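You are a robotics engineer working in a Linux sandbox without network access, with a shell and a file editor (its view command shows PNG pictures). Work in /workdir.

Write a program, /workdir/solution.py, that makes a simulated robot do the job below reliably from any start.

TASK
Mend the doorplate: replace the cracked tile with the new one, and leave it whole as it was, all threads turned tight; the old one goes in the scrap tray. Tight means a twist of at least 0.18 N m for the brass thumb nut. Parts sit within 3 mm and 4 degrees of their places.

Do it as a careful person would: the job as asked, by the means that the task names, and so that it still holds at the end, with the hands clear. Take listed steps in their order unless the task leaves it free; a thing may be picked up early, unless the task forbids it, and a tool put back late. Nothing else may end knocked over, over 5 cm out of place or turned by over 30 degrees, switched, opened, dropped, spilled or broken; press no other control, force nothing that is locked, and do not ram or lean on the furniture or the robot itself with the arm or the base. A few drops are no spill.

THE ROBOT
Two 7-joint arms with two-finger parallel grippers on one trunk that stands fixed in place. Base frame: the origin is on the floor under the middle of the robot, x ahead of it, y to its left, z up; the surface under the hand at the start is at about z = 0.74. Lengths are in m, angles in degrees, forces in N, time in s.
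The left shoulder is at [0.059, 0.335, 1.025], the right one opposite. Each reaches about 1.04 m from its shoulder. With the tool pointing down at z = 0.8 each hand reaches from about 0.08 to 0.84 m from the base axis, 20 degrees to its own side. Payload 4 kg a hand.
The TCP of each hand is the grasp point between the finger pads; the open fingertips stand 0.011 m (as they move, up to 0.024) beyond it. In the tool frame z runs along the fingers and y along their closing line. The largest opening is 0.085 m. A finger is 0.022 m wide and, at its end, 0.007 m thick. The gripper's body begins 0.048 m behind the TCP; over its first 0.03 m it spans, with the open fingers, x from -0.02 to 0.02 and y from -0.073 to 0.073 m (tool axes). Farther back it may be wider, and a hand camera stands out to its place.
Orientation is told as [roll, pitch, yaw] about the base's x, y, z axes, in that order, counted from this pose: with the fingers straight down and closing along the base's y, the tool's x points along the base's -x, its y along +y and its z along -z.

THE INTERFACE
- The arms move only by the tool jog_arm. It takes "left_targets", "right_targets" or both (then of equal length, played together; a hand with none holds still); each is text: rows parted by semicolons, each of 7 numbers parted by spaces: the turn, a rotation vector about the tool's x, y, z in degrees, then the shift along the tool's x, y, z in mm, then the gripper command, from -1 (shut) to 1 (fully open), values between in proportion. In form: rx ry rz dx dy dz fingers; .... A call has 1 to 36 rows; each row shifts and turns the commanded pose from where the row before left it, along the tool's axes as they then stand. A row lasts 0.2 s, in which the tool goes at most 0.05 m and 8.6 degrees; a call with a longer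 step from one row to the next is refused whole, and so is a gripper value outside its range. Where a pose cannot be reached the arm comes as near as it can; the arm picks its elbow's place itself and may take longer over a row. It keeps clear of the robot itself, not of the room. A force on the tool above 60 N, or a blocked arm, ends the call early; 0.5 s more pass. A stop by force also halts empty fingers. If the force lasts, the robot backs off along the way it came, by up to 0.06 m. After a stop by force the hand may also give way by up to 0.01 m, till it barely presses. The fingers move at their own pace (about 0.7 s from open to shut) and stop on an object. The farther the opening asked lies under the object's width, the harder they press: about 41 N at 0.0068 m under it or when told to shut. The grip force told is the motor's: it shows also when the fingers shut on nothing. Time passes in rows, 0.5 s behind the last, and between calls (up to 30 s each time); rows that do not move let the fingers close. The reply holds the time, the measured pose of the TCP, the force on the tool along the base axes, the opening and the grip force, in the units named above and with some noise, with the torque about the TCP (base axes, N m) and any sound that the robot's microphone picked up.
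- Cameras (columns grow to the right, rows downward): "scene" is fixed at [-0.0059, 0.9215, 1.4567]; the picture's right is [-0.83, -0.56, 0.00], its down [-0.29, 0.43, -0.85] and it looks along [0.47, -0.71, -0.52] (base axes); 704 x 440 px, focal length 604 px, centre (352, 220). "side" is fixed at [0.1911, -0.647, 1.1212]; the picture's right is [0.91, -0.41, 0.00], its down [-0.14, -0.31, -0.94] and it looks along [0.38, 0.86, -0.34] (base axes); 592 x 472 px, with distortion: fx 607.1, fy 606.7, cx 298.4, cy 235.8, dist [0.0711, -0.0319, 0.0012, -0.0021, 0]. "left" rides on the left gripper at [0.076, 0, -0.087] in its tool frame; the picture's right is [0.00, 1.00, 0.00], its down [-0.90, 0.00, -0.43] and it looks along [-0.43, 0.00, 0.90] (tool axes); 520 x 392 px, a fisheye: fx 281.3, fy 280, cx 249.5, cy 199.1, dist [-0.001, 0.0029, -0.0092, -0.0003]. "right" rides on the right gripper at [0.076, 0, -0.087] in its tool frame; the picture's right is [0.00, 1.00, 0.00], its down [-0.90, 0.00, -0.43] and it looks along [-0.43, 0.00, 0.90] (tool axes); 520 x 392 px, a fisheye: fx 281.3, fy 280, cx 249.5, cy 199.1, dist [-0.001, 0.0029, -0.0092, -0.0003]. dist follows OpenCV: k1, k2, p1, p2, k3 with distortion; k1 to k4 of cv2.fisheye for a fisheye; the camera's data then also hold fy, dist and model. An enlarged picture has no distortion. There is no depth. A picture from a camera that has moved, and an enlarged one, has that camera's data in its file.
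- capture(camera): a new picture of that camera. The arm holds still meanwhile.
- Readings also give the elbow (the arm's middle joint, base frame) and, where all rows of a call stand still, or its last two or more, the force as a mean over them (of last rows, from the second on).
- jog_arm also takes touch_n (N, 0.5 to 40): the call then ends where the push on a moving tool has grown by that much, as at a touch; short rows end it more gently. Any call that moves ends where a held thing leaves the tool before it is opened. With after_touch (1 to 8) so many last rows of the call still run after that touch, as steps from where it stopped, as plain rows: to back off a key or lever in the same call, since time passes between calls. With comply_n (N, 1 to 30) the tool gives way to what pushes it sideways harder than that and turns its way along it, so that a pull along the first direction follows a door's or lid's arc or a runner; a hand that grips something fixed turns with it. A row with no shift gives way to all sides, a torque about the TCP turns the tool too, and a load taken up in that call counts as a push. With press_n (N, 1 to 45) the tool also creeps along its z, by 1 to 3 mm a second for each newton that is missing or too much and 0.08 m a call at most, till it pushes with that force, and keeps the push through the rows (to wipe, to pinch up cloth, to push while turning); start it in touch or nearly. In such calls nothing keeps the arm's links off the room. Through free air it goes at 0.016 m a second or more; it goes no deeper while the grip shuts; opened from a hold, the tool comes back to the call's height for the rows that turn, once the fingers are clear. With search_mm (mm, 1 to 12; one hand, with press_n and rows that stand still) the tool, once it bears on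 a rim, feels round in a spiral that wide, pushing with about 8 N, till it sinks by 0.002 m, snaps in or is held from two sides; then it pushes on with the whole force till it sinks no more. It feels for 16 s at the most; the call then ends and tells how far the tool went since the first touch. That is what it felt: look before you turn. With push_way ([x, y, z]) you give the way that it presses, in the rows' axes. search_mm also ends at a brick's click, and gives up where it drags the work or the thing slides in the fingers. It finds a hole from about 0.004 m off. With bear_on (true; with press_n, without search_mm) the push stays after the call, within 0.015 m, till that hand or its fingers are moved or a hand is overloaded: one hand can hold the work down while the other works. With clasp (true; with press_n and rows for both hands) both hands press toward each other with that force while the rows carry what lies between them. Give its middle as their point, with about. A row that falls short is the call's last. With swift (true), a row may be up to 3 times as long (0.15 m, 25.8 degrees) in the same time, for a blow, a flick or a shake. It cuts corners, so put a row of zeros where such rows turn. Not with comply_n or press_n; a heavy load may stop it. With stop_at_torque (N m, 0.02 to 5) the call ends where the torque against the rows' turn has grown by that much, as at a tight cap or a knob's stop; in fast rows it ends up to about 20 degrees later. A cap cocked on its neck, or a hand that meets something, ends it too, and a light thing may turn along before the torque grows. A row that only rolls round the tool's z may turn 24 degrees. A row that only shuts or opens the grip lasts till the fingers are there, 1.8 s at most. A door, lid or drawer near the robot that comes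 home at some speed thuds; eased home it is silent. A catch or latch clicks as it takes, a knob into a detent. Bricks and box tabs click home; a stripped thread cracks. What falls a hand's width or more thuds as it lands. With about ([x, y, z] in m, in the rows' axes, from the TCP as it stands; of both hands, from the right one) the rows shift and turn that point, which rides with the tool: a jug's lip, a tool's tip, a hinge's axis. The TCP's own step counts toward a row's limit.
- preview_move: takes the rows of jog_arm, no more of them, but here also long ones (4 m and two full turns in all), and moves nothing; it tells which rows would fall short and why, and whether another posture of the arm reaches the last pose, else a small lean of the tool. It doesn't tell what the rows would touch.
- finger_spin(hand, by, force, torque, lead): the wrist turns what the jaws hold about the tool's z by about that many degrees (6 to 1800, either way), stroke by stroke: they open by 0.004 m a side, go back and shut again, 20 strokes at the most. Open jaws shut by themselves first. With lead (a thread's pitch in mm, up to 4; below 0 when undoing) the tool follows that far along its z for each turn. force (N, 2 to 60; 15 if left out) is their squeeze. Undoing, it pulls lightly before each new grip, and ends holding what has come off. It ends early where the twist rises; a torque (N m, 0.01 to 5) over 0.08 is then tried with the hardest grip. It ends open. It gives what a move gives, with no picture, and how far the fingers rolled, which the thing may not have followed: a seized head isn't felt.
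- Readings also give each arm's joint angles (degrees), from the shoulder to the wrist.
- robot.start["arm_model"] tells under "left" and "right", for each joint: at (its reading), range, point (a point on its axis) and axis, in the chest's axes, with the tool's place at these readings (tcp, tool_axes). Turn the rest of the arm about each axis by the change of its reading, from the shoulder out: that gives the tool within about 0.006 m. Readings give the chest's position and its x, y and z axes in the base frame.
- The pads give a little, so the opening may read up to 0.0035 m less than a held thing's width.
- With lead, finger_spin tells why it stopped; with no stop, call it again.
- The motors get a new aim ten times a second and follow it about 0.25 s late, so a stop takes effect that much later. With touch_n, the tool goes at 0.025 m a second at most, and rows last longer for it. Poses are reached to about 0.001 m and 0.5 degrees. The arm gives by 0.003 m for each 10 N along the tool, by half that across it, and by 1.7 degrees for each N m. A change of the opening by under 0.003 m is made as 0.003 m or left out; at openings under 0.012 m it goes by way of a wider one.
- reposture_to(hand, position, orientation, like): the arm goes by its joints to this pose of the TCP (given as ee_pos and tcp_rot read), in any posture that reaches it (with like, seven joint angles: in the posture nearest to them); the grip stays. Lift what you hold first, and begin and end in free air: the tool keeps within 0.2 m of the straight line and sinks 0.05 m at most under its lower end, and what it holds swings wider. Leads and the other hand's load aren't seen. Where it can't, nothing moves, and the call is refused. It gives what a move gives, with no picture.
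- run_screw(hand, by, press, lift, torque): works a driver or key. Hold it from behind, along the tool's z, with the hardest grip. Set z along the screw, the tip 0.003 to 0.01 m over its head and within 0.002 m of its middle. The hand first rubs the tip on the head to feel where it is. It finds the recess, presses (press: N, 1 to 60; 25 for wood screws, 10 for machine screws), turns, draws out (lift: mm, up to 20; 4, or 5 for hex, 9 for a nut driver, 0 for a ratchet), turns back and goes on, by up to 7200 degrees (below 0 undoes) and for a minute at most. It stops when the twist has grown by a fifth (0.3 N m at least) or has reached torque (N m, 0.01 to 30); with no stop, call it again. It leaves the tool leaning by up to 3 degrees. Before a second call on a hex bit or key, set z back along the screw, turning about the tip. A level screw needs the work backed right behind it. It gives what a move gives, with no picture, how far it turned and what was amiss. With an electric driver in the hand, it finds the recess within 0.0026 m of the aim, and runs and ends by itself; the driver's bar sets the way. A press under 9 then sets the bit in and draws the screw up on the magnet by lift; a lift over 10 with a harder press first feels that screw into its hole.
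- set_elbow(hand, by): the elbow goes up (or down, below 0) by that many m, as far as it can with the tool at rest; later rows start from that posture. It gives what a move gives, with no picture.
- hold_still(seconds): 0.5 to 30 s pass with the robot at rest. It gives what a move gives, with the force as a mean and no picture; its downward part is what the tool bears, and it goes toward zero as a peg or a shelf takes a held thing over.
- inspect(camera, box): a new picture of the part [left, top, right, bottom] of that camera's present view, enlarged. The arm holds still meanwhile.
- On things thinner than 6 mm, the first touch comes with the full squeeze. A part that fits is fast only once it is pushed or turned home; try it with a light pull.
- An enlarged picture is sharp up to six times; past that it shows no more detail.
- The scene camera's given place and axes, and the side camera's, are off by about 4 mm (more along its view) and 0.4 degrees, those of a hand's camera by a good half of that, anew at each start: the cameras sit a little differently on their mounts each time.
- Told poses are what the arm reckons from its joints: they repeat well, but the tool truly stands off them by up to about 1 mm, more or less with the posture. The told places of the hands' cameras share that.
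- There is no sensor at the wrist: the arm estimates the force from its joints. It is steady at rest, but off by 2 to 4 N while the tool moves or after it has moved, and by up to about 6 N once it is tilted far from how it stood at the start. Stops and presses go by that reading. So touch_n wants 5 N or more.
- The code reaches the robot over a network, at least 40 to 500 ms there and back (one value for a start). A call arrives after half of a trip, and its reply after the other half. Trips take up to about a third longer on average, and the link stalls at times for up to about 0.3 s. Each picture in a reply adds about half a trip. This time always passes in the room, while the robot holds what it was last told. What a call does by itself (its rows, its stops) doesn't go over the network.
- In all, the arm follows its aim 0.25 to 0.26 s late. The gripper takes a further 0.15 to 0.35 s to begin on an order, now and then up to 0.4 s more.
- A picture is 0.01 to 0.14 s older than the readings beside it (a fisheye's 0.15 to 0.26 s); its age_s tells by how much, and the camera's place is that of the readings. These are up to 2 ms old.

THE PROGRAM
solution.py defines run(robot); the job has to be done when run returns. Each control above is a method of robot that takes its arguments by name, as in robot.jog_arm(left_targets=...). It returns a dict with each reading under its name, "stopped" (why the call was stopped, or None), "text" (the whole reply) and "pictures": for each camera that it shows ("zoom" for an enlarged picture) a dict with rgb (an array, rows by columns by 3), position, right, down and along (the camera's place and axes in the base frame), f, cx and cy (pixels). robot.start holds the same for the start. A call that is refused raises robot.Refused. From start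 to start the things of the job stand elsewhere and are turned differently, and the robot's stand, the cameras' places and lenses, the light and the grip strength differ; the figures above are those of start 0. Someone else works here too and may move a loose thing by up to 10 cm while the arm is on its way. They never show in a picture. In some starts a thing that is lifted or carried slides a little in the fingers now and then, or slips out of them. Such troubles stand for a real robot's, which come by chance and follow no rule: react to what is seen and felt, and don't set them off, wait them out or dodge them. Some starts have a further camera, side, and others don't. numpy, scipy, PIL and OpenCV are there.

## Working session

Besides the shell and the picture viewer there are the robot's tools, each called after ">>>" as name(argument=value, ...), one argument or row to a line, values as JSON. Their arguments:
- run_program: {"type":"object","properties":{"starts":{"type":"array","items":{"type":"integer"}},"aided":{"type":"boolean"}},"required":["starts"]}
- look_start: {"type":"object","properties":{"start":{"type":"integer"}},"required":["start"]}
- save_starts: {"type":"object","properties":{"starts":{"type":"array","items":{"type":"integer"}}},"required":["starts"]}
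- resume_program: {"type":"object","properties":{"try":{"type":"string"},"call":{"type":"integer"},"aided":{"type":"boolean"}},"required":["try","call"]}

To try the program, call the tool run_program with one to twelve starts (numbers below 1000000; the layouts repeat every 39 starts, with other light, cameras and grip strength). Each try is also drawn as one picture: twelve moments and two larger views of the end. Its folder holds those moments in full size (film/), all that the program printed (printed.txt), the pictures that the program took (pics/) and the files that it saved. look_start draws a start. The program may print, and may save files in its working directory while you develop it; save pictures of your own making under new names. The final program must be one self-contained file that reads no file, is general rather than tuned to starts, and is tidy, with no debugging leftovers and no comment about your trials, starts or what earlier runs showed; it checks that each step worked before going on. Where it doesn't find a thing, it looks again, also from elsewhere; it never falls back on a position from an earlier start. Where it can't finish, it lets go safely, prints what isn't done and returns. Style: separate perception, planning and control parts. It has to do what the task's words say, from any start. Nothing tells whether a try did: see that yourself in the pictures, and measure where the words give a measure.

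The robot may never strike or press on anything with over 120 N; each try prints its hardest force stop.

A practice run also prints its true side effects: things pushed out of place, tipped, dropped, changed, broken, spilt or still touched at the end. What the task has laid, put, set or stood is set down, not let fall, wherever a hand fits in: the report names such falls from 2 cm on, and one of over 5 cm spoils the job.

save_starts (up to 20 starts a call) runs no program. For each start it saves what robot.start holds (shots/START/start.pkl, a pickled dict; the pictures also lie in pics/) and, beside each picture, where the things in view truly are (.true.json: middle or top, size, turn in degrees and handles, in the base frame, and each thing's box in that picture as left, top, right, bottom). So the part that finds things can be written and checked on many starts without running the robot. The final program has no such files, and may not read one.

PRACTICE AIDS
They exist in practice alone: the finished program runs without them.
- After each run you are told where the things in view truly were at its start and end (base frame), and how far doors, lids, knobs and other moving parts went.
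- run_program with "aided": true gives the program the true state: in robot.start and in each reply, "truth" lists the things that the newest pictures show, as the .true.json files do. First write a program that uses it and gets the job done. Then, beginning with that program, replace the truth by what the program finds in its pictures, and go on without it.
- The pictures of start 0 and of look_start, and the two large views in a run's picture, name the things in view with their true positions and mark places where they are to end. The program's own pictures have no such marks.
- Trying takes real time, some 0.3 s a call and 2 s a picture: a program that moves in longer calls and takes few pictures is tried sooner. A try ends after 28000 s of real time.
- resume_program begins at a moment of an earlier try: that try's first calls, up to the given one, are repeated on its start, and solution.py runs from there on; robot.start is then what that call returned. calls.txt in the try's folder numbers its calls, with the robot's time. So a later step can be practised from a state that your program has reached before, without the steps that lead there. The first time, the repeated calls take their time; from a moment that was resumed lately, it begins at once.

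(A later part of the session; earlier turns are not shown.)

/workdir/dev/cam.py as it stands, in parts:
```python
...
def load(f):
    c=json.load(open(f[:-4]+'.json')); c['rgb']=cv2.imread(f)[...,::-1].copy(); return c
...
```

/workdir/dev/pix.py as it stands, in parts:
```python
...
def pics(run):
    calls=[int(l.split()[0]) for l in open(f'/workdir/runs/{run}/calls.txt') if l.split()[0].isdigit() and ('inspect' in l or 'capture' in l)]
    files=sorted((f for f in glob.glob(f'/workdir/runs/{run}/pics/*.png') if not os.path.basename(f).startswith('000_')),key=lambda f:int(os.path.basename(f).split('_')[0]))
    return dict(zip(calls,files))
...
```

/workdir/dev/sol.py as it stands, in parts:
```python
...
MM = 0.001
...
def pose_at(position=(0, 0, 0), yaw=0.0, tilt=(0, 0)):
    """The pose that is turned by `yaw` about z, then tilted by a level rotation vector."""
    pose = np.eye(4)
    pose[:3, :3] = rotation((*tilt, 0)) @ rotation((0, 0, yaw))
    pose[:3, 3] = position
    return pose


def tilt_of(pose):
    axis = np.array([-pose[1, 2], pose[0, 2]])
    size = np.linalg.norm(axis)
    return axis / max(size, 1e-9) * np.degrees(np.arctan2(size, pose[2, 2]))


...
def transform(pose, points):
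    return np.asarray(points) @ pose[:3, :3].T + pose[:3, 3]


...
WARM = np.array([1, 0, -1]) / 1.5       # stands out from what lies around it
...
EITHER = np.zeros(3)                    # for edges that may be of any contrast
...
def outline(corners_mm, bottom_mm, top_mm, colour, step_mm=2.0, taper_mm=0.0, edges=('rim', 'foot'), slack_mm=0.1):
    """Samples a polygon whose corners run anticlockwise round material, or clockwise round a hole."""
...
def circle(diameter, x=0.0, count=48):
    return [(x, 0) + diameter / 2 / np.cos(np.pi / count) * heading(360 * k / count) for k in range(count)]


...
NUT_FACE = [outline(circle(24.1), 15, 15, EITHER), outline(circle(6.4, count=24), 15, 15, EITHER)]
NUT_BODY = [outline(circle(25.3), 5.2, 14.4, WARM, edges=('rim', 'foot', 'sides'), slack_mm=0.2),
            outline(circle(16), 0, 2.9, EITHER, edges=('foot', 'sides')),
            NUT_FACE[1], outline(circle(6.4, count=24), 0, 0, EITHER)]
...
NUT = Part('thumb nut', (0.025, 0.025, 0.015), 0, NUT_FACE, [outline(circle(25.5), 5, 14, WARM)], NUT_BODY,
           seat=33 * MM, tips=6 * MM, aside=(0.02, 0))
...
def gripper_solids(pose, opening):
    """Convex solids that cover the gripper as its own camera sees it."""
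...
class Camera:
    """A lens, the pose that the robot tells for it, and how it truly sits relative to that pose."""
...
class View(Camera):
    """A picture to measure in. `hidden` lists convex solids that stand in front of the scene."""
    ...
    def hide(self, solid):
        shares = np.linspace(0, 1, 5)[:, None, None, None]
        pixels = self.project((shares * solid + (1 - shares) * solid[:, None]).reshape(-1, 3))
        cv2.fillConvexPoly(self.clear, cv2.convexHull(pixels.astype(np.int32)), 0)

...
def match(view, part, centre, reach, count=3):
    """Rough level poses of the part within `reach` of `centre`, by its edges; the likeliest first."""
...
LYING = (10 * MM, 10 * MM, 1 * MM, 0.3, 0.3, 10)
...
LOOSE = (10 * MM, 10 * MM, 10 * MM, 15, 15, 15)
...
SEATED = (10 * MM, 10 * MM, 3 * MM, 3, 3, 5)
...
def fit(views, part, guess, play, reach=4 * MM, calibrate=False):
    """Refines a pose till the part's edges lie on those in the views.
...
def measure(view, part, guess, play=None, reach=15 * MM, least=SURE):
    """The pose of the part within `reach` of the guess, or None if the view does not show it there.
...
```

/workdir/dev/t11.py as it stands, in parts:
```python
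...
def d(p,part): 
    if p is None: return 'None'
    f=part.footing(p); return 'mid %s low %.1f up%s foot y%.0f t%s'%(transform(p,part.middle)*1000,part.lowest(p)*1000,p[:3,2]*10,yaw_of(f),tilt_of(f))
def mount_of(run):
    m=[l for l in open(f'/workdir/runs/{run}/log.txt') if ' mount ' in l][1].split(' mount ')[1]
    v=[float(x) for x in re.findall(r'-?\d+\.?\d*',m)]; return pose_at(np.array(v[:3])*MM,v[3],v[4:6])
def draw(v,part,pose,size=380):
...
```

```bash
cd /workdir && sed -n '/c193/,/c215/p' runs/020_start24/log.txt | cut -c1-200 | head -90; cat dev/pix.py
```

```text
 480.7 c193   rest right j[ -5  -4  -4 121   0  64   2]
 499.5 c202       fit doorplate 0.86 [ 662.3 -104.2  740.4] y-49.3 t[0.1 0. ] d[1.4 1.2 0.4] mount [3.6 0.2 3.2] y0.1 t[-0.1  0.3]
 506.1 c205       fit cracked tile 0.00 [673.3  37.4 740. ] y-49.8 t[0. 0.] d[-0.2  0.2  0. ]
 506.1 c205       fit cracked tile 0.00 [674.1  38.4 762. ] y-50.0 t[68.9 57.9] d[-0.3  0.2  0. ]
 506.1 c205     MEASURE FAILED cracked tile
 512.1 c208       match cracked tile r0.20 0.53[633.5 -72.8] 0.50[ 700.6 -151.4] 0.26[ 660.6 -100. ]
 512.1 c208       match cracked tile r0.20 0.53[630.6 -67.1] 0.51[ 693.5 -140. ] 0.30[656.3 -92.8]
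 512.1 c208       match cracked tile r0.20 0.46[630.6 -64.3] 0.43[ 687.8 -130. ] 0.33[650.6 -84.3]
 514.4 c210       fit cracked tile 0.40 [632.5 -67.9 754.1] y-49.4 t[-0.1  0.1] d[ 1.9 -0.8 -1.9]
 514.4 c210       fit cracked tile 0.50 [632.9 -69.1 750.8] y-49.3 t[-2.1 -1.9] d[ 2.2 -2.  -5.2]
 514.4 c210       fit cracked tile 0.51 [619.2 -52.6 777.8] y128.7 t[76.6 64.5] d[-4.1  4.2 -0.3]
 514.4 c210       fit cracked tile 0.98 [630.5 -67.8 761.8] y32.4 t[ 24.  172.9] d[-0.3 -1.9 -5.2]
 514.4 c210       fit cracked tile 0.55 [617.8 -51.1 778. ] y130.4 t[68.5 58.4] d[-1.2  1.   0. ]
 514.4 c210     MEASURE FAILED cracked tile
 516.7 c212       fit cracked tile 0.35 [632.  -72.4 739.6] y-49.4 t[0.1 0. ] d[-1.5  0.4 -0.4]
 516.7 c212       fit cracked tile 0.53 [634.1 -70.6 739.6] y-49.1 t[ 2.  -1.4] d[ 0.6  0.8 -0.4]
 516.7 c212       fit cracked tile 0.53 [634.1 -70.6 739.8] y-49.1 t[ 2.  -1.4] d[ -1.9  -5.6 -14.3]
 516.7 c212       fit cracked tile 0.49 [632.6 -69.3 750.3] y-49.2 t[-2.3  0. ] d[ 2.2  1.1 -6.1]
 516.7 c212       fit cracked tile 0.42 [636.1 -73.1 743.1] y-49.4 t[-29.6 -26.6] d[ 1.3 -2.4 -7.3]
 516.7 c212       fit cracked tile 0.53 [625.2 -59.8 749.2] y-51.8 t[81.1 67.6] d[ -1.5   1.3 -12.8]
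 516.7 c212       fit cracked tile 0.56 [630.6 -66.1 746.4] y-49.7 t[-67.5 -57.4] d[ -4.3   4.4 -15.5]
 516.7 c212       fit cracked tile 0.71 [634.4 -71.  751.4] y106.1 t[-157.6  -85.1] d[ 0.2 -0.4 -1. ]
 516.7 c212       fit cracked tile 0.53 [628.2 -63.5 762. ] y-49.5 t[-68.5 -58.4] d[-1.3 -1.4  0. ]
 516.7 c212     MEASURE FAILED cracked tile
 519.1 c214       fit cracked tile 0.29 [ 695.1 -139.8  756. ] y-49.3 t[ 0. -0.] d[ 1.7  0.2 -0.1]
 519.1 c214       fit cracked tile 0.52 [ 695.7 -142.1  751.3] y-49.4 t[2.5 2. ] d[ 2.2 -2.1 -4.7]
 519.1 c214       fit cracked tile 0.52 [ 695.7 -142.1  751.3] y-49.4 t[2.5 2. ] d[ 2.2 -2.1 -4.7]
 519.1 c214       fit cracked tile 0.71 [ 682.3 -125.9  775.2] y-51.9 t[71.9 59.2] d[ 2.3 -2.3 -4. ]
 519.1 c214       fit cracked tile 0.70 [ 690.5 -136.   774.5] y-49.1 t[-67.1 -55.2] d[ 2.2 -2.4 -4.6]
 519.1 c214       fit cracked tile 0.72 [ 694.7 -141.2  764. ] y174.1 t[ 81.1 157.5] d[ 1.3 -3.6 -5.1]
 519.1 c214       fit cracked tile 0.48 [ 680.5 -124.1  778.1] y-51.1 t[70.  56.6] d[-0.5 -0.3  0.1]
 519.1 c214   see cracked tile mid [ 686.4 -131.   774.8] low 751.9 up[ 6.3 -7.7 -0.5] foot y129.5 t[1.5 3.1]   TRUTH number  err [-6.6 12.  16.8] tilt 0
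 519.1 c214   GRASP cracked tile right steps 2 effort 0.0 awk 0.1 twist 22 w13 hand [ 687.8 -131.7  801.3] y-140.5 t[1.5 3.1]
 532.4 c217   rest left j[ -4  -4  -2 121   0  64   2]
 537.9 c220       fit cracked tile 0.26 [ 685.8 -122.8  775.2] y-51.0 t[70.9 60.4] d[ 3.5  3.2 -0. ]
 537.9 c220       fit cracked tile 0.61 [ 680.8 -125.8  775.2] y-66.4 t[72.7 62. ] d[-1.5  0.2 -0. ]
 537.9 c220       fit cracked tile 0.45 [ 692.3 -145.5  779.3] y134.0 t[-56.1  74.1] d[ 0.8 -1.3  1.5]
 537.9 c220       fit cracked tile 0.45 [ 702.3 -137.6  778. ] y121.4 t[ 54.  -68.2] d[ 1.  -1.6  0.2]
 537.9 c220       fit cracked tile 0.80 [ 689.5 -145.9  763.8] y172.5 t[-157.5   85.9] d[-0.4 -0.4 -1.4]
 537.9 c220       fit cracked tile 0.19 [ 675.8 -127.6  774.9] y-51.0 t[69.9 56.6] d[-5.1 -1.9  0. ]
 537.9 c220   see cracked tile mid [ 685.  -130.7  774.5] low 745.7 up[ 6.5 -7.6 -1. ] foot y131.3 t[-6.8 16.3]   TRUTH number  err [-8.  12.3 16.5] tilt 0
 537.9 c220   GRASP cracked tile left steps 2 effort 10.0 awk 47.1 twist 8 w50 hand [ 685.5 -129.4  778.7] y135.7 t[-28.7  -4.8]
 546.7 c223   rest right j[ -7  -4  -5 121   0  64   2]
 555.9 c228       fit cracked tile 0.38 [ 677.9 -127.1  775.2] y-66.2 t[72.6 62.2] d[-2.9 -1.4  0. ]
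 555.9 c228       fit cracked tile 0.45 [ 692.9 -142.   751. ] y130.6 t[-0.1  0.4] d[ 1.2 -1.6 -2.5]
 555.9 c228       fit cracked tile 0.48 [ 678.8 -126.3  775.5] y-62.5 t[73.1 62.5] d[-2.  -0.6  0.3]
 555.9 c228       fit cracked tile 0.45 [ 692.9 -142.   751.2] y130.5 t[-0.4  0.7] d[  1.7   1.7 -14.9]
 555.9 c228       fit cracked tile 0.88 [ 691.  -143.5  762.1] y153.8 t[-135.3  106.2] d[-1.3 -1.  -3.6]
 555.9 c228       fit cracked tile 0.22 [ 678.1 -124.9  775.6] y-50.9 t[69.9 56.7] d[-0.8  1.3 -0. ]
 555.9 c228     MEASURE FAILED cracked tile
 565.2 c231   rest left j[ -4  -4  -3 121   0  64   2]
 574.1 c236       match cracked tile r0.20 0.46[633.6 -62.9] 0.33[ 702.2 -144.3] 0.24[643.6 -82.9]
 574.1 c236       match cracked tile r0.20 0.49[629.4 -65.8] 0.34[ 692.2 -140.1] 0.27[649.4 -94.3]
 574.1 c236       match cracked tile r0.20 0.42[623.6 -70.1] 0.29[ 682.2 -138.6] 0.27[643.6 -97.2]
 576.3 c238       fit cracked tile 0.36 [630.3 -66.2 754.8] y130.7 t[0. 0.] d[ 1.  -0.4 -1.2]
 576.3 c238       fit cracked tile 0.47 [631.3 -65.9 750.7] y130.3 t[-2.8  2.2] d[ 2.  -0.2 -5.3]
 576.3 c238       fit cracked tile 0.47 [631.3 -65.9 750.7] y130.3 t[-2.8  2.2] d[ 2.  -0.2 -5.3]
 576.3 c238       fit cracked tile 0.40 [630.8 -65.4 752.1] y130.9 t[4.7 2. ] d[  6.3   1.3 -17.4]
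 576.3 c238       fit cracked tile 0.53 [623.6 -72.7 779.3] y132.4 t[-61.   69.5] d[-0.   0.4 -1.8]
 576.3 c238       fit cracked tile 0.53 [633.4 -64.  778.5] y130.3 t[ 57.8 -65.7] d[-0.1  0.6 -2.6]
 576.3 c238       fit cracked tile 1.00 [631.8 -65.2 764.3] y129.0 t[ 112.  -134.3] d[ 1.4  0.9 -3.6]
 576.3 c238       fit cracked tile 0.46 [623.7 -73.1 781. ] y130.7 t[-58.6  68.3] d[ 0.9  0.1 -0. ]
 576.3 c238     MEASURE FAILED cracked tile
 578.8 c240       fit cracked tile 0.25 [633.8 -63.5 741. ] y130.7 t[0. 0.] d[ 0.2 -0.6  1. ]
 578.8 c240       fit cracked tile 0.51 [631.6 -65.8 749.7] y130.3 t[-2.8  2.2] d[-2.  -2.9  9.7]
 578.8 c240       fit cracked tile 0.51 [631.6 -65.8 749.7] y130.3 t[-2.8  2.2] d[-2.  -2.9  9.7]
 578.8 c240       fit cracked tile 0.42 [632.2 -64.7 748.8] y130.9 t[-6.5  8.4] d[ 6.6  5.8 -5.4]
 578.8 c240       fit cracked tile 0.56 [616.9 -76.3 766.2] y114.8 t[-58.3  81.1] d[-1.5 -4.3  1.2]
 578.8 c240       fit cracked tile 0.65 [633.3 -63.  745.1] y130.2 t[ 51.4 -59.1] d[  3.8   1.4 -19.9]
 578.8 c240       fit cracked tile 1.00 [632.  -65.1 763.2] y151.1 t[ 135.6 -111.1] d[-1.7 -1.8  9.3]
 578.8 c240       fit cracked tile 0.51 [626.6 -70.  765. ] y130.6 t[ 58.6 -68.3] d[-0.8 -3.6  0. ]
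 581.3 c242       fit cracked tile 0.21 [627.2 -70.  773.1] y130.7 t[-0.  0.] d[3.5 0.1 0. ]
 581.3 c242       fit cracked tile 0.43 [630.7 -66.1 751.3] y130.7 t[0.1 0.2] d[  8.5   3.9 -21.7]
 581.3 c242       fit cracked tile 0.46 [631.  -66.1 751.6] y130.4 t[-3.   2.7] d[  7.3   4.  -21.5]
 581.3 c242       fit cracked tile 0.41 [630.6 -65.6 752.5] y130.8 t[3.9 2.1] d[ 10.3   3.6 -29.4]
 581.3 c242       fit cracked tile 0.47 [617.7 -78.6 797.7] y134.1 t[-58.3  65.7] d[ 0.6  0.7 -0.3]
 581.3 c242       fit cracked tile 0.47 [627.4 -70.  798.2] y129.2 t[ 61.2 -68.9] d[0.5 0.8 0.1]
 581.3 c242       fit cracked tile 0.47 [622.4 -74.1 786. ] y-54.1 t[-141.1 -111.4] d[-0. -0. -0.]
 581.3 c242       fit cracked tile 0.40 [627.  -70.9 798. ] y130.7 t[ 58.7 -68.2] d[-0.4 -0.8 -0. ]
 581.3 c242     MEASURE FAILED cracked tile
 583.7 c244       fit cracked tile 0.31 [ 693.9 -140.5  755.6] y130.4 t[ 0.  -0.1] d[ 1.7 -0.4 -0.5]
 583.7 c244       fit cracked tile 0.46 [ 697.8 -141.6  748.3] y130.7 t[-0. -0.] d[ 5.6 -1.6 -7.7]
 583.7 c244       fit cracked tile 0.46 [ 697.8 -141.6  748.3] y130.7 t[-0. -0.] d[ 5.6 -1.6 -7.7]
 583.7 c244       fit cracked tile 0.65 [ 689.7 -140.9  777.9] y125.8 t[-55.4 -60.5] d[ 2.2 -1.2 -0.2]
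 583.7 c244       fit cracked tile 0.68 [ 680.2 -132.3  779.7] y149.6 t[66.  72.5] d[ 1.2 -2.3  1.6]
 583.7 c244       fit cracked tile 0.65 [ 694.7 -141.5  767.3] y-27.8 t[-108.6 -134.2] d[ 0.3 -0.7 -1.5]
 583.7 c244       fit cracked tile 0.21 [ 681.1 -131.6  778. ] y137.3 t[61.  66.2] d[0.3 0.7 0. ]
 583.7 c244   see cracked tile mid [ 684.9 -136.7  778.8] low 751.5 up[ 7.3 -6.7 -1.4] foot y136.8 t[14.2 -2.2]   TRUTH number  err [-8.1  6.3 20.8] tilt 0
 583.7 c244   GRASP cracked tile right steps 2 effort 0.0 awk 0.0 twist 30 w13 hand [ 683.9 -143.2  804.5] y-133.2 t[14.2 -2.2]
 597.2 c247   rest left j[ -3  -4  -1 121   0  64   2]
import sys,glob,re,os
def pics(run):
    calls=[int(l.split()[0]) for l in open(f'/workdir/runs/{run}/calls.txt') if l.split()[0].isdigit() and ('inspect' in l or 'capture' in l)]
    files=sorted((f for f in glob.glob(f'/workdir/runs/{run}/pics/*.png') if not os.path.basename(f).startswith('000_')),key=lambda f:int(os.path.basename(f).split('_')[0]))
    return dict(zip(calls,files))
if __name__=='__main__':
    p=pics(sys.argv[1]); print(' '.join(p[int(c)] for c in sys.argv[2:]))
```

```bash
cd /workdir && sed -n 258,268p runs/020_start1/calls.txt | cut -c1-260; cat mont.py | head -30; python3 dev/pix.py 020_start24 205 208 214; python3 dev/pix.py 020_start38 265; grep -v "      fit\|      match" runs/020_start63/log.txt | grep -n -B8 -A10 "BLOCKED" | cut -c1-220
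```

```text
258 533.2 s hold_still
259 533.5 s inspect
260 534.8 s jog_arm
261 537.9 s jog_arm
262 539.0 s jog_arm
263 540.0 s jog_arm
264 553.1 s reposture_to
265 554.0 s jog_arm
266 554.9 s jog_arm
267 555.8 s reposture_to
import sys,cv2,numpy as np
def mont(files,out,cols=3,size=520):
    ims=[]
    for f in files:
        im=cv2.imread(f) if isinstance(f,str) else f
        s=size/max(im.shape[:2]); im=cv2.resize(im,None,fx=s,fy=s,interpolation=cv2.INTER_AREA if s<1 else cv2.INTER_CUBIC)
        c=np.zeros((size,size,3),np.uint8); c[:im.shape[0],:im.shape[1]]=im[:size,:size]
        if isinstance(f,str): cv2.putText(c,'/'.join(f.split('/')[-3::2]),(3,14),0,0.45,(0,0,255),1)
        ims.append(c)
    while len(ims)%cols: ims.append(np.zeros((size,size,3),np.uint8))
    cv2.imwrite(out,np.vstack([np.hstack(ims[i:i+cols]) for i in range(0,len(ims),cols)]))
if __name__=='__main__':
    mont(sys.argv[4:],sys.argv[1],int(sys.argv[2]),int(sys.argv[3]))
/workdir/runs/020_start24/pics/245_zoom.png /workdir/runs/020_start24/pics/248_left.png /workdir/runs/020_start24/pics/254_zoom.png
/workdir/runs/020_start38/pics/308_zoom.png
95- 572.1 c283   see new tile mid [ 745.2 -308.5  747. ] low 740.5 up[ 0.  0. 10.] foot y140.9 t[-0.  0.]   TRUTH new til err [ 0.2 -0.5  1. ] tilt 0
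96- 572.1 c283   GRASP new tile right steps 0 effort 0.0 awk 0.3 twist 41 w50 hand [ 745.2 -308.5  767.6] y140.9 t[-0.  0.]
97- 579.4 c286   rest right j[  3  -4   5 121   0  64   1]
98- 583.8 c289   see new tile mid [ 745.  -308.5  747. ] low 740.5 up[ 0.  0. 10.] foot y140.8 t[-0.  0.]   TRUTH new til err [ 0.  -0.5  1. ] tilt 0
99- 589.2 c291   feel right short -0.9 xy[-0.2  0.3] F[ 1.9 -0.4  1.8] w60.1 j[  4  68   8  42  -8  70 -38]
100- 591.1 c292   shut new tile w49.9 f35 [ 744.8 -308.2  767.2] y141.1 t[-0.3 -0. ]
101- 594.1 c293    stopped: stopped in row 10 (right hand): the held thing left the tool; the commanded pose is now the measured one
102- 595.9 c295    stopped: stopped in row 1 (right hand): the held thing left the tool; the commanded pose is now the measured one
103: 597.0 c296 BLOCKED the right hand was stopped: stopped in row 1 (right hand): the held thing left the tool; the commanded pose is now the measured one ('j[  4  64   9  39  -8  77 -38]', '[ 745.4 -307.8  828. ] y141.
104- 604.4 c299   rest right j[  4  -5   5 121   0  64   1]
105- 604.4 c299   RECOVERED from: the right hand was stopped: stopped in row 1 (right hand): the held thing left the tool; the commanded pose is now the measured one
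106- 604.4 c299   GRASP new tile right steps 0 effort 0.0 awk 0.3 twist 41 w50 hand [ 745.2 -308.   767.6] y141.1 t[-0.  0.]
107- 610.6 c304   see new tile mid [ 747.1 -302.7  747. ] low 740.5 up[ 0.  0. 10.] foot y136.7 t[-0.  0.]   TRUTH new til err [ 0.1 -0.7  1. ] tilt 0
108- 615.9 c306   feel right short -0.3 xy[ 0.2 -0.5] F[1.4 0.6 0.5] w60.1 j[  5  68   9  41  -8  71 -42]
109- 618.0 c307   shut new tile w49.9 f35 [ 747.4 -303.1  767.6] y136.7 t[-0.3  0.1]
110- 626.8 c311   hold [  0.1   1.5 -27. ] y0.4 t[-0.1  0.1]
111- 631.4 c314   feel right short 5.9 xy[-0.3 -0.8] F[ 1.7 -0.9  1. ] w49.9 touch j[  9  62 -25  59  24  64  98]
112- 637.1 c321   see new tile mid [ 661.4 -118.1  758.7] low 752.2 up[ 0.  0. 10.] foot y-49.1 t[-0.  0.]   TRUTH new til err [ 1.4 -0.1  0.7] tilt 0
113- 637.1 c321 == fitting the frame [ 661.2 -117.2  740.5] y-49.1 t[-0.  0.]
```

```bash
cd /workdir && python3 mont.py /tmp/m.png 2 600 runs/020_start24/pics/245_zoom.png runs/020_start24/pics/248_left.png runs/020_start24/pics/254_zoom.png runs/020_start38/pics/308_zoom.png
```

```text
(no output)
```

View /tmp/m.png

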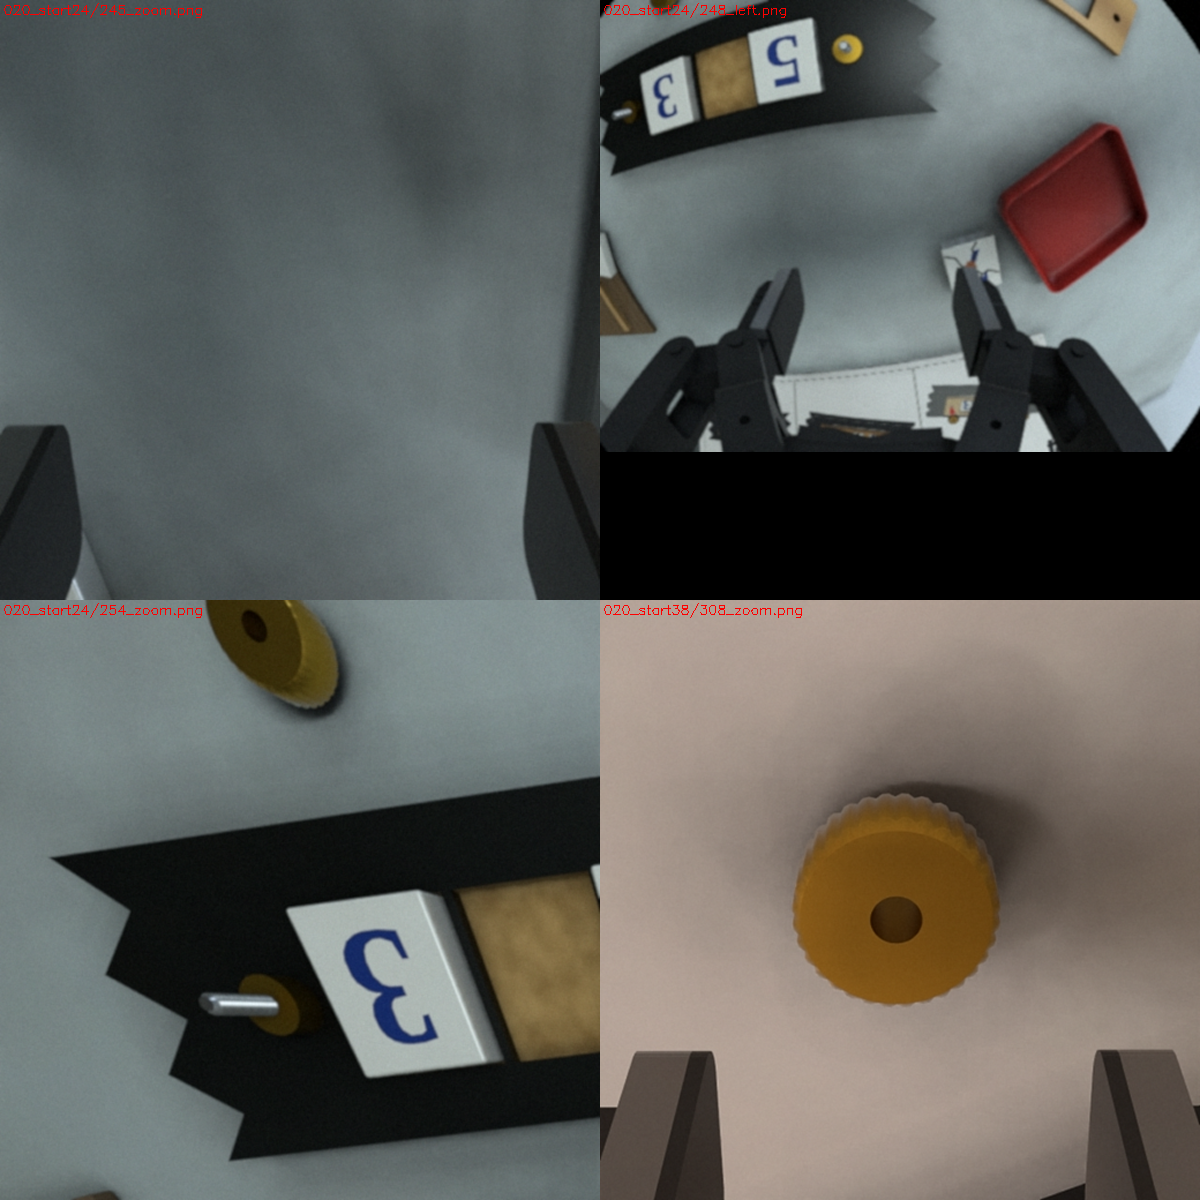

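```bash
cd /workdir && cat dev/t11.py | head -60; cat dev/t16.py | head -50; nproc
```

```text
# replays measure() on recorded pictures: run call part x y z yaw
import sys,re,time; sys.path.insert(0,'/workdir/dev')
import sol; from sol import *; from cam import load; from pix import pics
np.set_printoptions(precision=1,suppress=True)
def d(p,part): 
    if p is None: return 'None'
    f=part.footing(p); return 'mid %s low %.1f up%s foot y%.0f t%s'%(transform(p,part.middle)*1000,part.lowest(p)*1000,p[:3,2]*10,yaw_of(f),tilt_of(f))
def mount_of(run):
    m=[l for l in open(f'/workdir/runs/{run}/log.txt') if ' mount ' in l][1].split(' mount ')[1]
    v=[float(x) for x in re.findall(r'-?\d+\.?\d*',m)]; return pose_at(np.array(v[:3])*MM,v[3],v[4:6])
def draw(v,part,pose,size=380):
    walls=part.tumbled if part.tumbled and pose[2,2]<0.6 else part.outlines
    e=find_edges(v,walls,pose,0.6*MM); m=np.abs(e.misfit(v,pose)); px=v.project(transform(pose,e.points))
    k=size/max(v.rgb.shape[:2]); im=cv2.resize(v.rgb[...,::-1].astype('u1'),None,fx=k,fy=k,interpolation=cv2.INTER_CUBIC)
    noise=np.hypot(max(w.slack for w in walls),0.3*e.scale)
    for p,w,dd in zip(px,e.weight,m):
        c=(0,0,255) if w==0 else (255,0,255) if dd>3*noise else (0,255,255) if w<0.7 else (0,255,0)
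        cv2.circle(im,(int((p[0]+.5)*k),int((p[1]+.5)*k)),1,c,-1)
    out=np.zeros((size,size,3),'u1'); out[:im.shape[0],:im.shape[1]]=im; return out
LOG=[]
_fit=sol.fit
def lfit(views,part,guess,*a,**k):
    o=_fit(views,part,guess,*a,**k); LOG.append(o); return o
sol.fit=lfit
def case(file,mount,part,p,y,show=3):
    v=View(load(file),mount); LOG.clear(); t=time.time(); g=pose_at(np.array(p)*MM,y)
    r=measure(v,part,g); print(file[-28:],'%.1fs'%(time.time()-t),d(r,part))
    for o in sorted(LOG,key=lambda o:-o.support)[:show]: print('      %.2f'%o.support,d(o.pose,part))
    return draw(v,part,r if r is not None else max(LOG,key=lambda o:o.support).pose)
if __name__=='__main__':
    run='016_start17'; M=mount_of(run); P=pics(run)
    ims=[case(P[c],M,NUT,p,0,5) for c,p in ((320,(405,29,739.5)),(329,(401,23,739.5)),(336,(401,23,739.5)),(338,(401,23,755.5)))]
    cv2.imwrite('/workdir/pics/m1.png',np.hstack(ims))
from t15 import *
import sys
def handpose(f): return Camera(load(f)).told@np.linalg.inv(Camera(load('/workdir/shots/0/pics/000_right.png')).told)@pose_at((0.5024,-0.2071,1.0413))
for word,part,names in (('tile',NEW_TILE,('new','cracked')),('nut',NUT,('thumb','left','right')),('frame',FRAME,('tile',))):
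  C=[x for x in cases(word) if x[-1] in names and not x[0].startswith('016')]
  for bloom in (1e-6,0.1*MM,0.2*MM):
    sol.BLOOM=bloom; R=[]
    for run,c,f,M,p,b,h,nm in C:
        v=View(load(f),M); H=handpose(f)
        for s in gripper_solids(H,part.size[1]): v.hide(s)
        g=pose_at(p[:3,3],yaw_of(p)); g=moved(g,(v.eye-g[:3,3])*(-b*MM)/(v.eye-g[:3,3])[2])
        o=fit([v],part,g,HELD); t=tilt_of(np.linalg.inv(H)@o.pose)
        R.append([(o.pose[2,3]-g[2,3])*1e3,t[1],o.support])
        if 'start64' in run and part is NEW_TILE and len(sys.argv)>1: print('     ',run,c,np.round(R[-1],2).tolist())
    R=np.array(R); print(word,len(R),'bloom %.2f'%(bloom*1e3),'dz,tilt,support: median',np.round(np.median(R,0),2).tolist(),'std',np.round(R.std(0),2).tolist())
2
```

```bash
cd /workdir && cat > dev/t20.py <<'EOF'
# replays the 'see' pictures of aided runs: python3 t20.py word
from t11 import *
import glob,os,pickle
sol.fit=_fit
def handpose(f): return Camera(load(f)).told@np.linalg.inv(Camera(load('/workdir/shots/0/pics/000_right.png')).told)@pose_at((0.5024,-0.2071,1.0413))
def seen(word,pat='0[12][09]_start*'):
    out=[]
    for r in sorted(glob.glob('/workdir/runs/'+pat)):
        run=os.path.basename(r)
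        if not os.path.exists(r+'/log.txt'): continue
        P=pics(run); M=mount_of(run)
        for l in open(r+'/log.txt'):
            m=re.match(r' *[\d.]+ c(\d+)   see (.*?) mid \[(.*?)\] low (.*?) up\[(.*?)\] foot y(.*?) .*TRUTH (.*?) err \[(.*?)\] tilt (\S+)',l)
            if m and word in m[2] and m[9]=='0' and int(m[1]) in P:
                mid=np.array(m[3].split(),float); err=np.array(m[8].split(),float)
                if np.abs(err).max()<12: out.append((run,int(m[1]),P[int(m[1])],M,(mid-err)*MM,float(m[6]),err))
    return out
if __name__=='__main__':
    C=seen('nut'); print(len(C))
    V={'face':NUT,'both':replace(NUT,outlines=NUT_FACE+[replace(NUT_BODY[0],edges=('rim','foot'))]),'both.1':replace(NUT,outlines=NUT_FACE+[replace(NUT_BODY[0],edges=('rim','foot'),slack=0.1*MM)])}
    rng=np.random.default_rng(0); R={}
    for run,c,f,M,t,y,err in C:
        v=View(load(f),M); H=handpose(f)
        for s in gripper_solids(H,0.036): v.hide(s)
        g=pose_at(t-NUT.middle+np.array([*rng.normal(0,1*MM,2),0.5*MM]))
        for k,part in V.items():
            for pn,play in (('LYING',LYING),('SEATED',SEATED),('LOOSE',LOOSE)):
                o=fit([v],part,g,play); e=(transform(o.pose,part.middle)-t)*1e3
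                R.setdefault((k,pn),[]).append([*(H[:3,:3].T@e),np.linalg.norm(tilt_of(o.pose)),o.support])
    np.set_printoptions(precision=2)
    for k,r in R.items():
        r=np.array(r); print(k,'med',np.median(r,0),'std',r.std(0),'max',np.abs(r).max(0)[:4],'minsup',np.sort(r[:,4])[:4])
EOF
cd dev && time python3 t20.py
```

```text
Traceback (most recent call last):
  File "/workdir/dev/t20.py", line 4, in <module>
    sol.fit=_fit
            ^^^^
NameError: name '_fit' is not defined. Did you mean: 'fit'?

real	0m0.375s
user	0m0.441s
sys	0m0.062s
```

```bash
cd /workdir/dev && sed -i 's/^sol.fit=_fit/import t11; sol.fit=t11._fit/' t20.py && time python3 t20.py
```

```text
117
('face', 'LYING') med [0.27 0.13 0.57 0.02 0.89] std [0.6  0.57 0.15 0.01 0.11] max [2.4  1.81 0.89 0.08] minsup [0.29 0.59 0.63 0.67]
('face', 'SEATED') med [0.24 0.15 0.6  0.35 0.89] std [0.63 0.59 0.65 0.43 0.11] max [2.64 2.15 5.43 3.91] minsup [0.55 0.6  0.62 0.63]
('face', 'LOOSE') med [0.1  0.15 0.75 0.6  0.89] std [1.19 0.61 2.28 3.05 0.13] max [ 4.69  2.51  9.53 18.57] minsup [0.44 0.47 0.5  0.51]
('both', 'LYING') med [0.32 0.13 0.46 0.01 0.83] std [0.54 0.58 0.09 0.01 0.06] max [1.37 2.15 0.73 0.04] minsup [0.66 0.69 0.69 0.7 ]
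('both', 'SEATED') med [0.3  0.14 0.31 0.41 0.82] std [0.59 0.58 0.47 0.31 0.06] max [1.53 2.19 1.86 1.4 ] minsup [0.65 0.69 0.7  0.7 ]
('both', 'LOOSE') med [0.33 0.13 0.23 0.94 0.83] std [1.04 0.6  1.68 1.28 0.08] max [4.22 2.37 8.59 8.83] minsup [0.52 0.54 0.56 0.58]
('both.1', 'LYING') med [0.27 0.13 0.42 0.02 0.76] std [0.55 0.58 0.13 0.03 0.07] max [1.39 2.15 0.85 0.13] minsup [0.57 0.58 0.6  0.6 ]
('both.1', 'SEATED') med [0.44 0.15 0.15 0.71 0.77] std [0.68 0.59 0.71 0.4  0.06] max [1.75 2.19 2.14 2.06] minsup [0.53 0.57 0.59 0.6 ]
('both.1', 'LOOSE') med [0.35 0.11 0.1  1.01 0.76] std [1.15 0.6  2.06 2.91 0.11] max [ 4.47  2.37  9.12 20.02] minsup [0.35 0.39 0.4  0.41]
real	0m18.837s
user	0m18.840s
sys	0m0.060s
```

```bash
cd /workdir/dev && cat > t21.py <<'EOF'
from t20 import *
C=seen('nut')[::2]; rng=np.random.default_rng(0); VS=[]
for run,c,f,M,t,y,err in C:
    v=View(load(f),M); H=handpose(f)
    for s in gripper_solids(H,0.036): v.hide(s)
    VS.append((v,H,t,pose_at(t-NUT.middle+np.array([*rng.normal(0,1*MM,2),0.5*MM]))))
np.set_printoptions(precision=2)
def ev(name,walls):
    part=replace(NUT,outlines=walls); r=[]
    for v,H,t,g in VS:
        o=fit([v],part,g,LYING); o2=fit([v],part,g,LOOSE); e=(transform(o2.pose,part.middle)-t)*1e3
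        r.append([o.support,o2.support,e[2],np.linalg.norm(tilt_of(o2.pose))])
    r=np.array(r); print(name,'med',np.median(r,0),'std',r.std(0),'min',r.min(0)[:3],'max',r.max(0)[2:])
for dia,lo,hi,ed in ((25.3,5.2,14.4,('rim','foot')),(25.3,5.2,14.4,('foot',)),(25.0,5.2,14.4,('foot',)),(25.6,5.2,14.4,('foot',)),(25.3,4.2,14.4,('foot',)),(25.3,6.2,14.4,('foot',)),(25.0,4.2,14.4,('foot',)),(25.3,5.2,13.6,('rim','foot')),(25.0,4.5,14.4,('rim','foot'))):
    ev((dia,lo,hi,ed),NUT_FACE+[outline(circle(dia),lo,hi,WARM,edges=ed,slack_mm=0.2)])
ims=[draw(v,replace(NUT,outlines=NUT_FACE+[replace(NUT_BODY[0],edges=('rim','foot'))]),fit([v],NUT,g,LYING).pose,400) for v,H,t,g in VS[::5][:12]]
cv2.imwrite('/tmp/m.png',np.vstack([np.hstack(ims[i:i+4]) for i in (0,4,8)]))
EOF
python3 t21.py
```

```text
(25.3, 5.2, 14.4, ('rim', 'foot')) med [0.82 0.84 0.1  1.01] std [0.09 0.07 0.91 1.9 ] min [ 0.31  0.54 -1.54] max [ 2.35 15.22]
(25.3, 5.2, 14.4, ('foot',)) med [0.82 0.83 0.23 1.15] std [0.08 0.09 1.89 1.66] min [ 0.63  0.48 -1.69] max [ 9.78 12.77]
(25.0, 5.2, 14.4, ('foot',)) med [0.82 0.83 0.65 1.05] std [0.07 0.09 1.76 1.47] min [ 0.63  0.49 -1.11] max [ 9.34 10.81]
(25.6, 5.2, 14.4, ('foot',)) med [ 0.8   0.83 -0.13  1.31] std [0.08 0.1  1.92 1.38] min [ 0.61  0.43 -2.54] max [9.08 8.35]
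(25.3, 4.2, 14.4, ('foot',)) med [ 0.79  0.81 -0.09  1.29] std [0.09 0.1  1.94 1.96] min [ 0.6   0.45 -2.47] max [ 9.62 10.83]
(25.3, 6.2, 14.4, ('foot',)) med [0.82 0.83 0.55 0.86] std [0.06 0.09 1.86 1.44] min [ 0.65  0.49 -0.62] max [ 9.49 10.35]
(25.0, 4.2, 14.4, ('foot',)) med [0.81 0.83 0.17 1.  ] std [0.08 0.1  1.82 1.79] min [ 0.6   0.47 -1.71] max [ 9.23 10.2 ]
(25.3, 5.2, 13.6, ('rim', 'foot')) med [0.82 0.84 0.23 1.18] std [0.09 0.07 0.87 1.89] min [ 0.3   0.51 -0.93] max [ 2.74 12.64]
(25.0, 4.5, 14.4, ('rim', 'foot')) med [0.81 0.82 0.28 0.46] std [0.09 0.07 1.07 2.75] min [ 0.32  0.54 -1.37] max [ 6.2  15.68]
```

View /tmp/m.png

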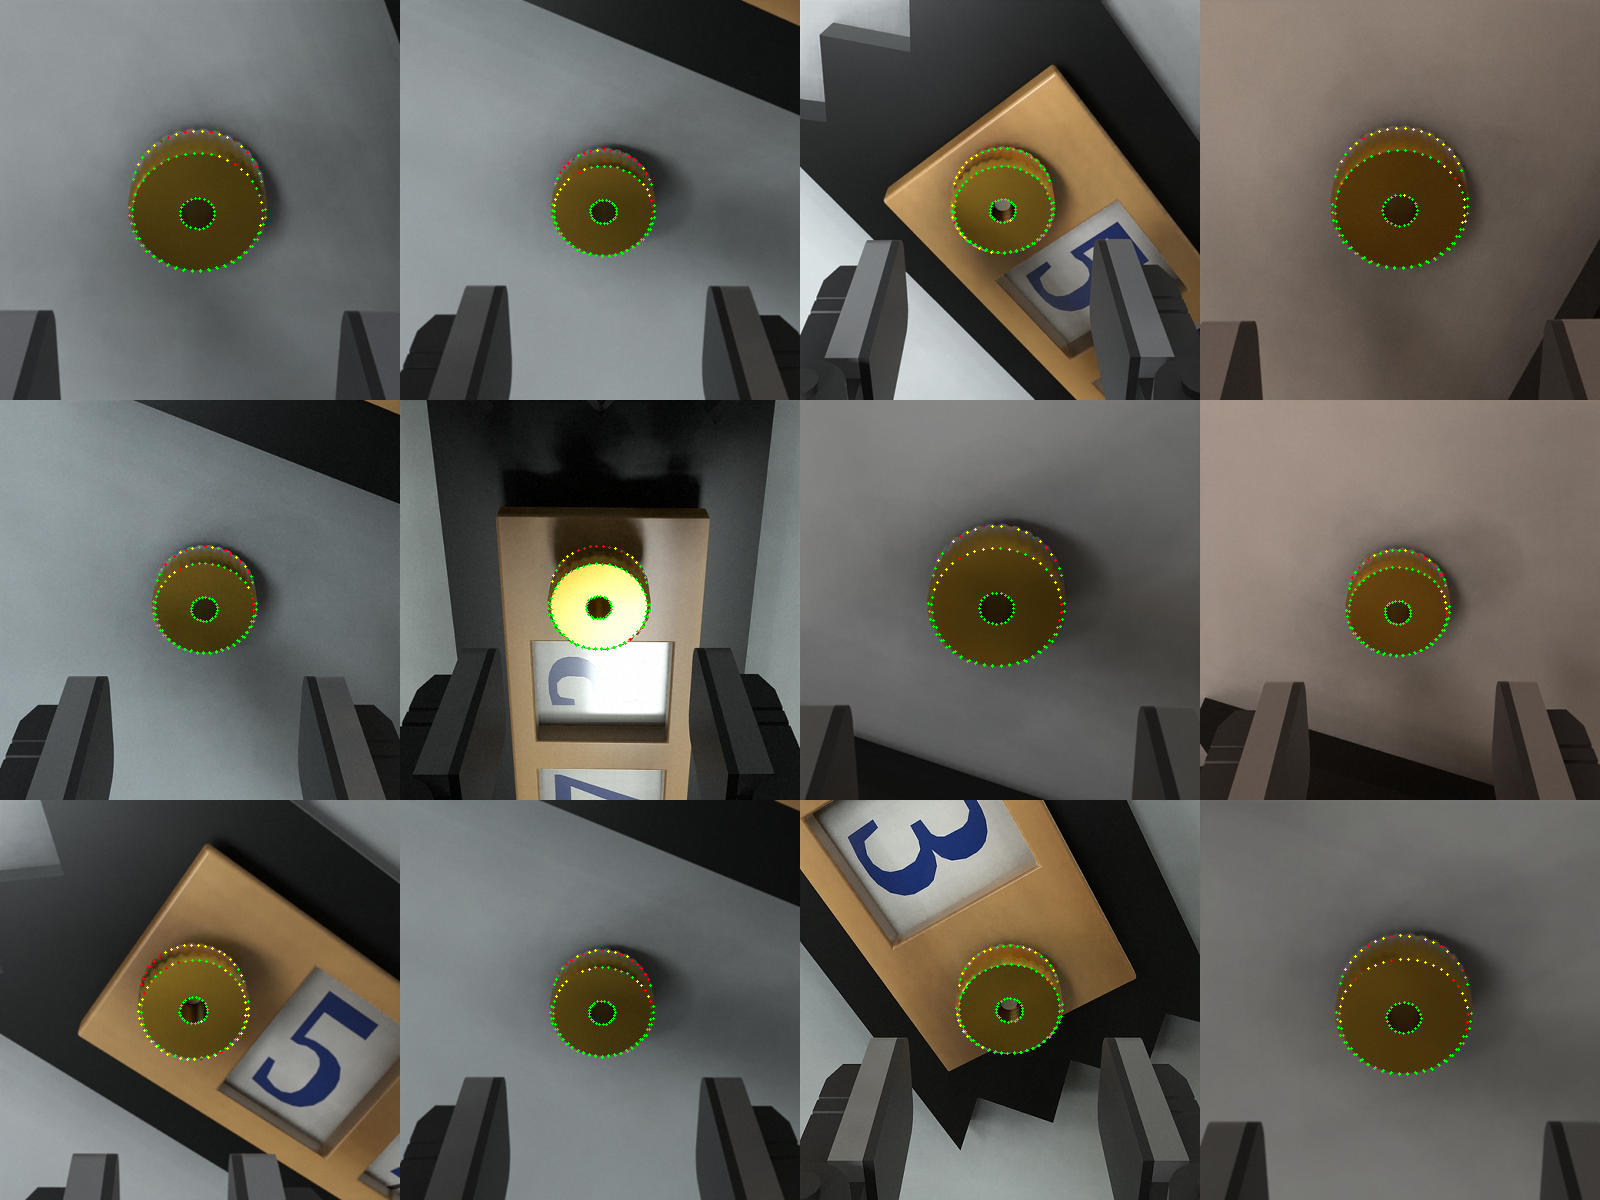

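```bash
cd /workdir/dev && cat > t22.py <<'EOF'
from t20 import *
C=seen('nut'); rng=np.random.default_rng(1); VS=[]
for run,c,f,M,t,y,err in C:
    v=View(load(f),M); H=handpose(f)
    for s in gripper_solids(H,0.036): v.hide(s)
    VS.append((v,H,t,pose_at(t-NUT.middle+np.array([*rng.normal(0,1.5*MM,2),0.3*MM])),run,c))
np.set_printoptions(precision=2)
def ev(name,walls):
    part=replace(NUT,outlines=walls); r=[]; t0=time.time(); bad=[]
    for v,H,t,g,run,c in VS:
        s=fit([v],part,g,LYING).support
        p=measure(v,part,g,SEATED if t[2]>0.77 else None)
        if p is None: bad.append((run,c,None)); continue
        e=(transform(p,part.middle)-t)*1e3; tl=np.linalg.norm(tilt_of(p))
        if abs(e[2])>2.5 or tl>3: bad.append((run,c,e.round(1).tolist(),round(tl)))
        r.append([*(H[:3,:3].T@e),tl,s])
    r=np.array(r); print(name,'%.0fs'%(time.time()-t0),'med',np.median(r,0),'std',r.std(0),'sup pct',np.percentile(r[:,4],(2,10,25)),bad,flush=True)
k=int(sys.argv[1])
if k==0:
    ev('warm',NUT_FACE+[outline(circle(25.3),5.2,14.4,WARM,slack_mm=0.2)])
    ev('face',NUT_FACE)
else:
    ev('either',NUT_FACE+[outline(circle(25.3),5.2,14.4,EITHER,slack_mm=0.2)])
    ev('either foot',NUT_FACE+[outline(circle(25.3),5.2,14.4,EITHER,edges=('foot',),slack_mm=0.2)])
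EOF
export OMP_NUM_THREADS=1; python3 t22.py 0 > /tmp/o0 & python3 t22.py 1; wait; cat /tmp/o0; cat t15.py | head -40
```

```text
either 17s med [0.12 0.16 0.48 0.02 0.92] std [0.6  0.59 0.45 0.5  0.11] sup pct [0.45 0.82 0.87] []
either foot 26s med [0.11 0.15 0.5  0.02 0.9 ] std [0.59 0.59 0.43 0.39 0.14] sup pct [0.31 0.77 0.83] []
warm 36s med [0.25 0.14 0.29 0.01 0.82] std [0.57 0.59 0.4  0.4  0.13] sup pct [0.29 0.71 0.77] []
face 32s med [0.33 0.15 0.43 0.03 0.88] std [ 0.54  0.59  0.45 15.66  0.13] sup pct [0.43 0.7  0.79] [('020_start38', 268, [-0.7, 0.1, 3.6], 170)]
# held parts: bias of the fit against the felt height, residuals by edge
from t11 import *
import glob,pickle
def nums(s): return [float(x) for x in re.findall(r'-?\d+\.?\d*',s)]
def cases(word):
    for f in sorted(glob.glob('/workdir/runs/01[679]_*/log.txt')):
        run=f.split('/')[-2]; L=open(f).read().split('\n'); P=pics(run)
        ms=[nums(l.split(' mount ')[1]) for l in L if ' mount ' in l]
        M={'right':pose_at(np.array(ms[1][:3])*MM,ms[1][3],ms[1][4:6])}
        if len(ms)>2: M['left']=pose_at(np.array(ms[2][:3])*MM,ms[2][3],ms[2][4:6])
        for i,l in enumerate(L):
            if '  hold [' not in l: continue
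            c=int(l.split()[1][1:]); fits=[x for x in L[max(i-4,0):i] if f' c{c} ' in x and ' fit ' in x and word in x.split('[')[0]]
            fe=[x for x in L[i+1:i+6] if ' feel ' in x]
            if not fits or not fe or 'touch' not in fe[0]: continue
            v=nums(fits[0].split(word)[1]); s=float(fe[0].split('short')[1].split()[0]); h=nums(l.split('hold')[1])
            side=fe[0].split()[3]
            if s>8.4 or abs(h[5])>2.6 or v[0]<.6: continue
            yield run,c,P[c],M[side],pose_at(np.array(v[1:4])*MM,v[4],v[5:7]),s-6,h,fits[0].split(' fit ')[1].split()[0]
if __name__=='__main__':
    R=[]
    for run,c,f,M,p,b,h,nm in cases('tile 0'[:4]+' 0'[:0]) :
        if nm=='tile': continue
        v=View(load(f),M)
        hand=Camera(load(f)).told@np.linalg.inv(Camera(load('/workdir/shots/0/pics/000_right.png')).told)@pose_at((0.5024,-0.2071,1.0413))
        for s in gripper_solids(hand,0.05): v.hide(s)
        g=pose_at(p[:3,3],yaw_of(p)); g=moved(g,(v.eye-g[:3,3])*(-b*MM)/(v.eye-g[:3,3])[2])
        o=fit([v],NEW_TILE,g,(3*MM,3*MM,.01*MM,.01,.01,2)).pose
        e=find_edges(v,[NEW_TILE.outlines[1]],o,.6*MM); m=-e.misfit(v,o)*1e3; ok=e.weight>.7
        eye=transform(np.linalg.inv(o),v.eye); near=e.normals[:,0]*np.sign(eye[0])
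        med=lambda x:np.median(x) if len(x)>3 else np.nan
        e2=find_edges(v,[DIGIT_EDGE],o,.6*MM); m2=-e2.misfit(v,o)*1e3; ok2=e2.weight>.7
        A=np.column_stack([np.ones(len(m2)),e2.normals,e2.normals*e2.points[:,:2]])[ok2]; k=np.linalg.lstsq(A,m2[ok2],rcond=None)[0]
        r=[b,h[5]*np.sign(eye[0])*0+h[5]*(1 if abs(h[3])<90 else 1),med(m[ok&(near>.5)]),med(m[ok&(near<-.5)]),med(m[ok&(abs(near)<.5)]),k[0],k[1]*np.sign(eye[0]),k[1],k[2],k[3]/10,k[4]/10]
        R.append(r); print(run,c,nm[:3],'eye%+d'%np.sign(eye[0]),' '.join('%6.2f'%x for x in r))
    print('bias tilt | near far sides | bloat towardeye dx dy sx% sy%'); print(np.round(np.nanmean(R,0),2).tolist()); print(np.round(np.nanstd(R,0),2).tolist())
```

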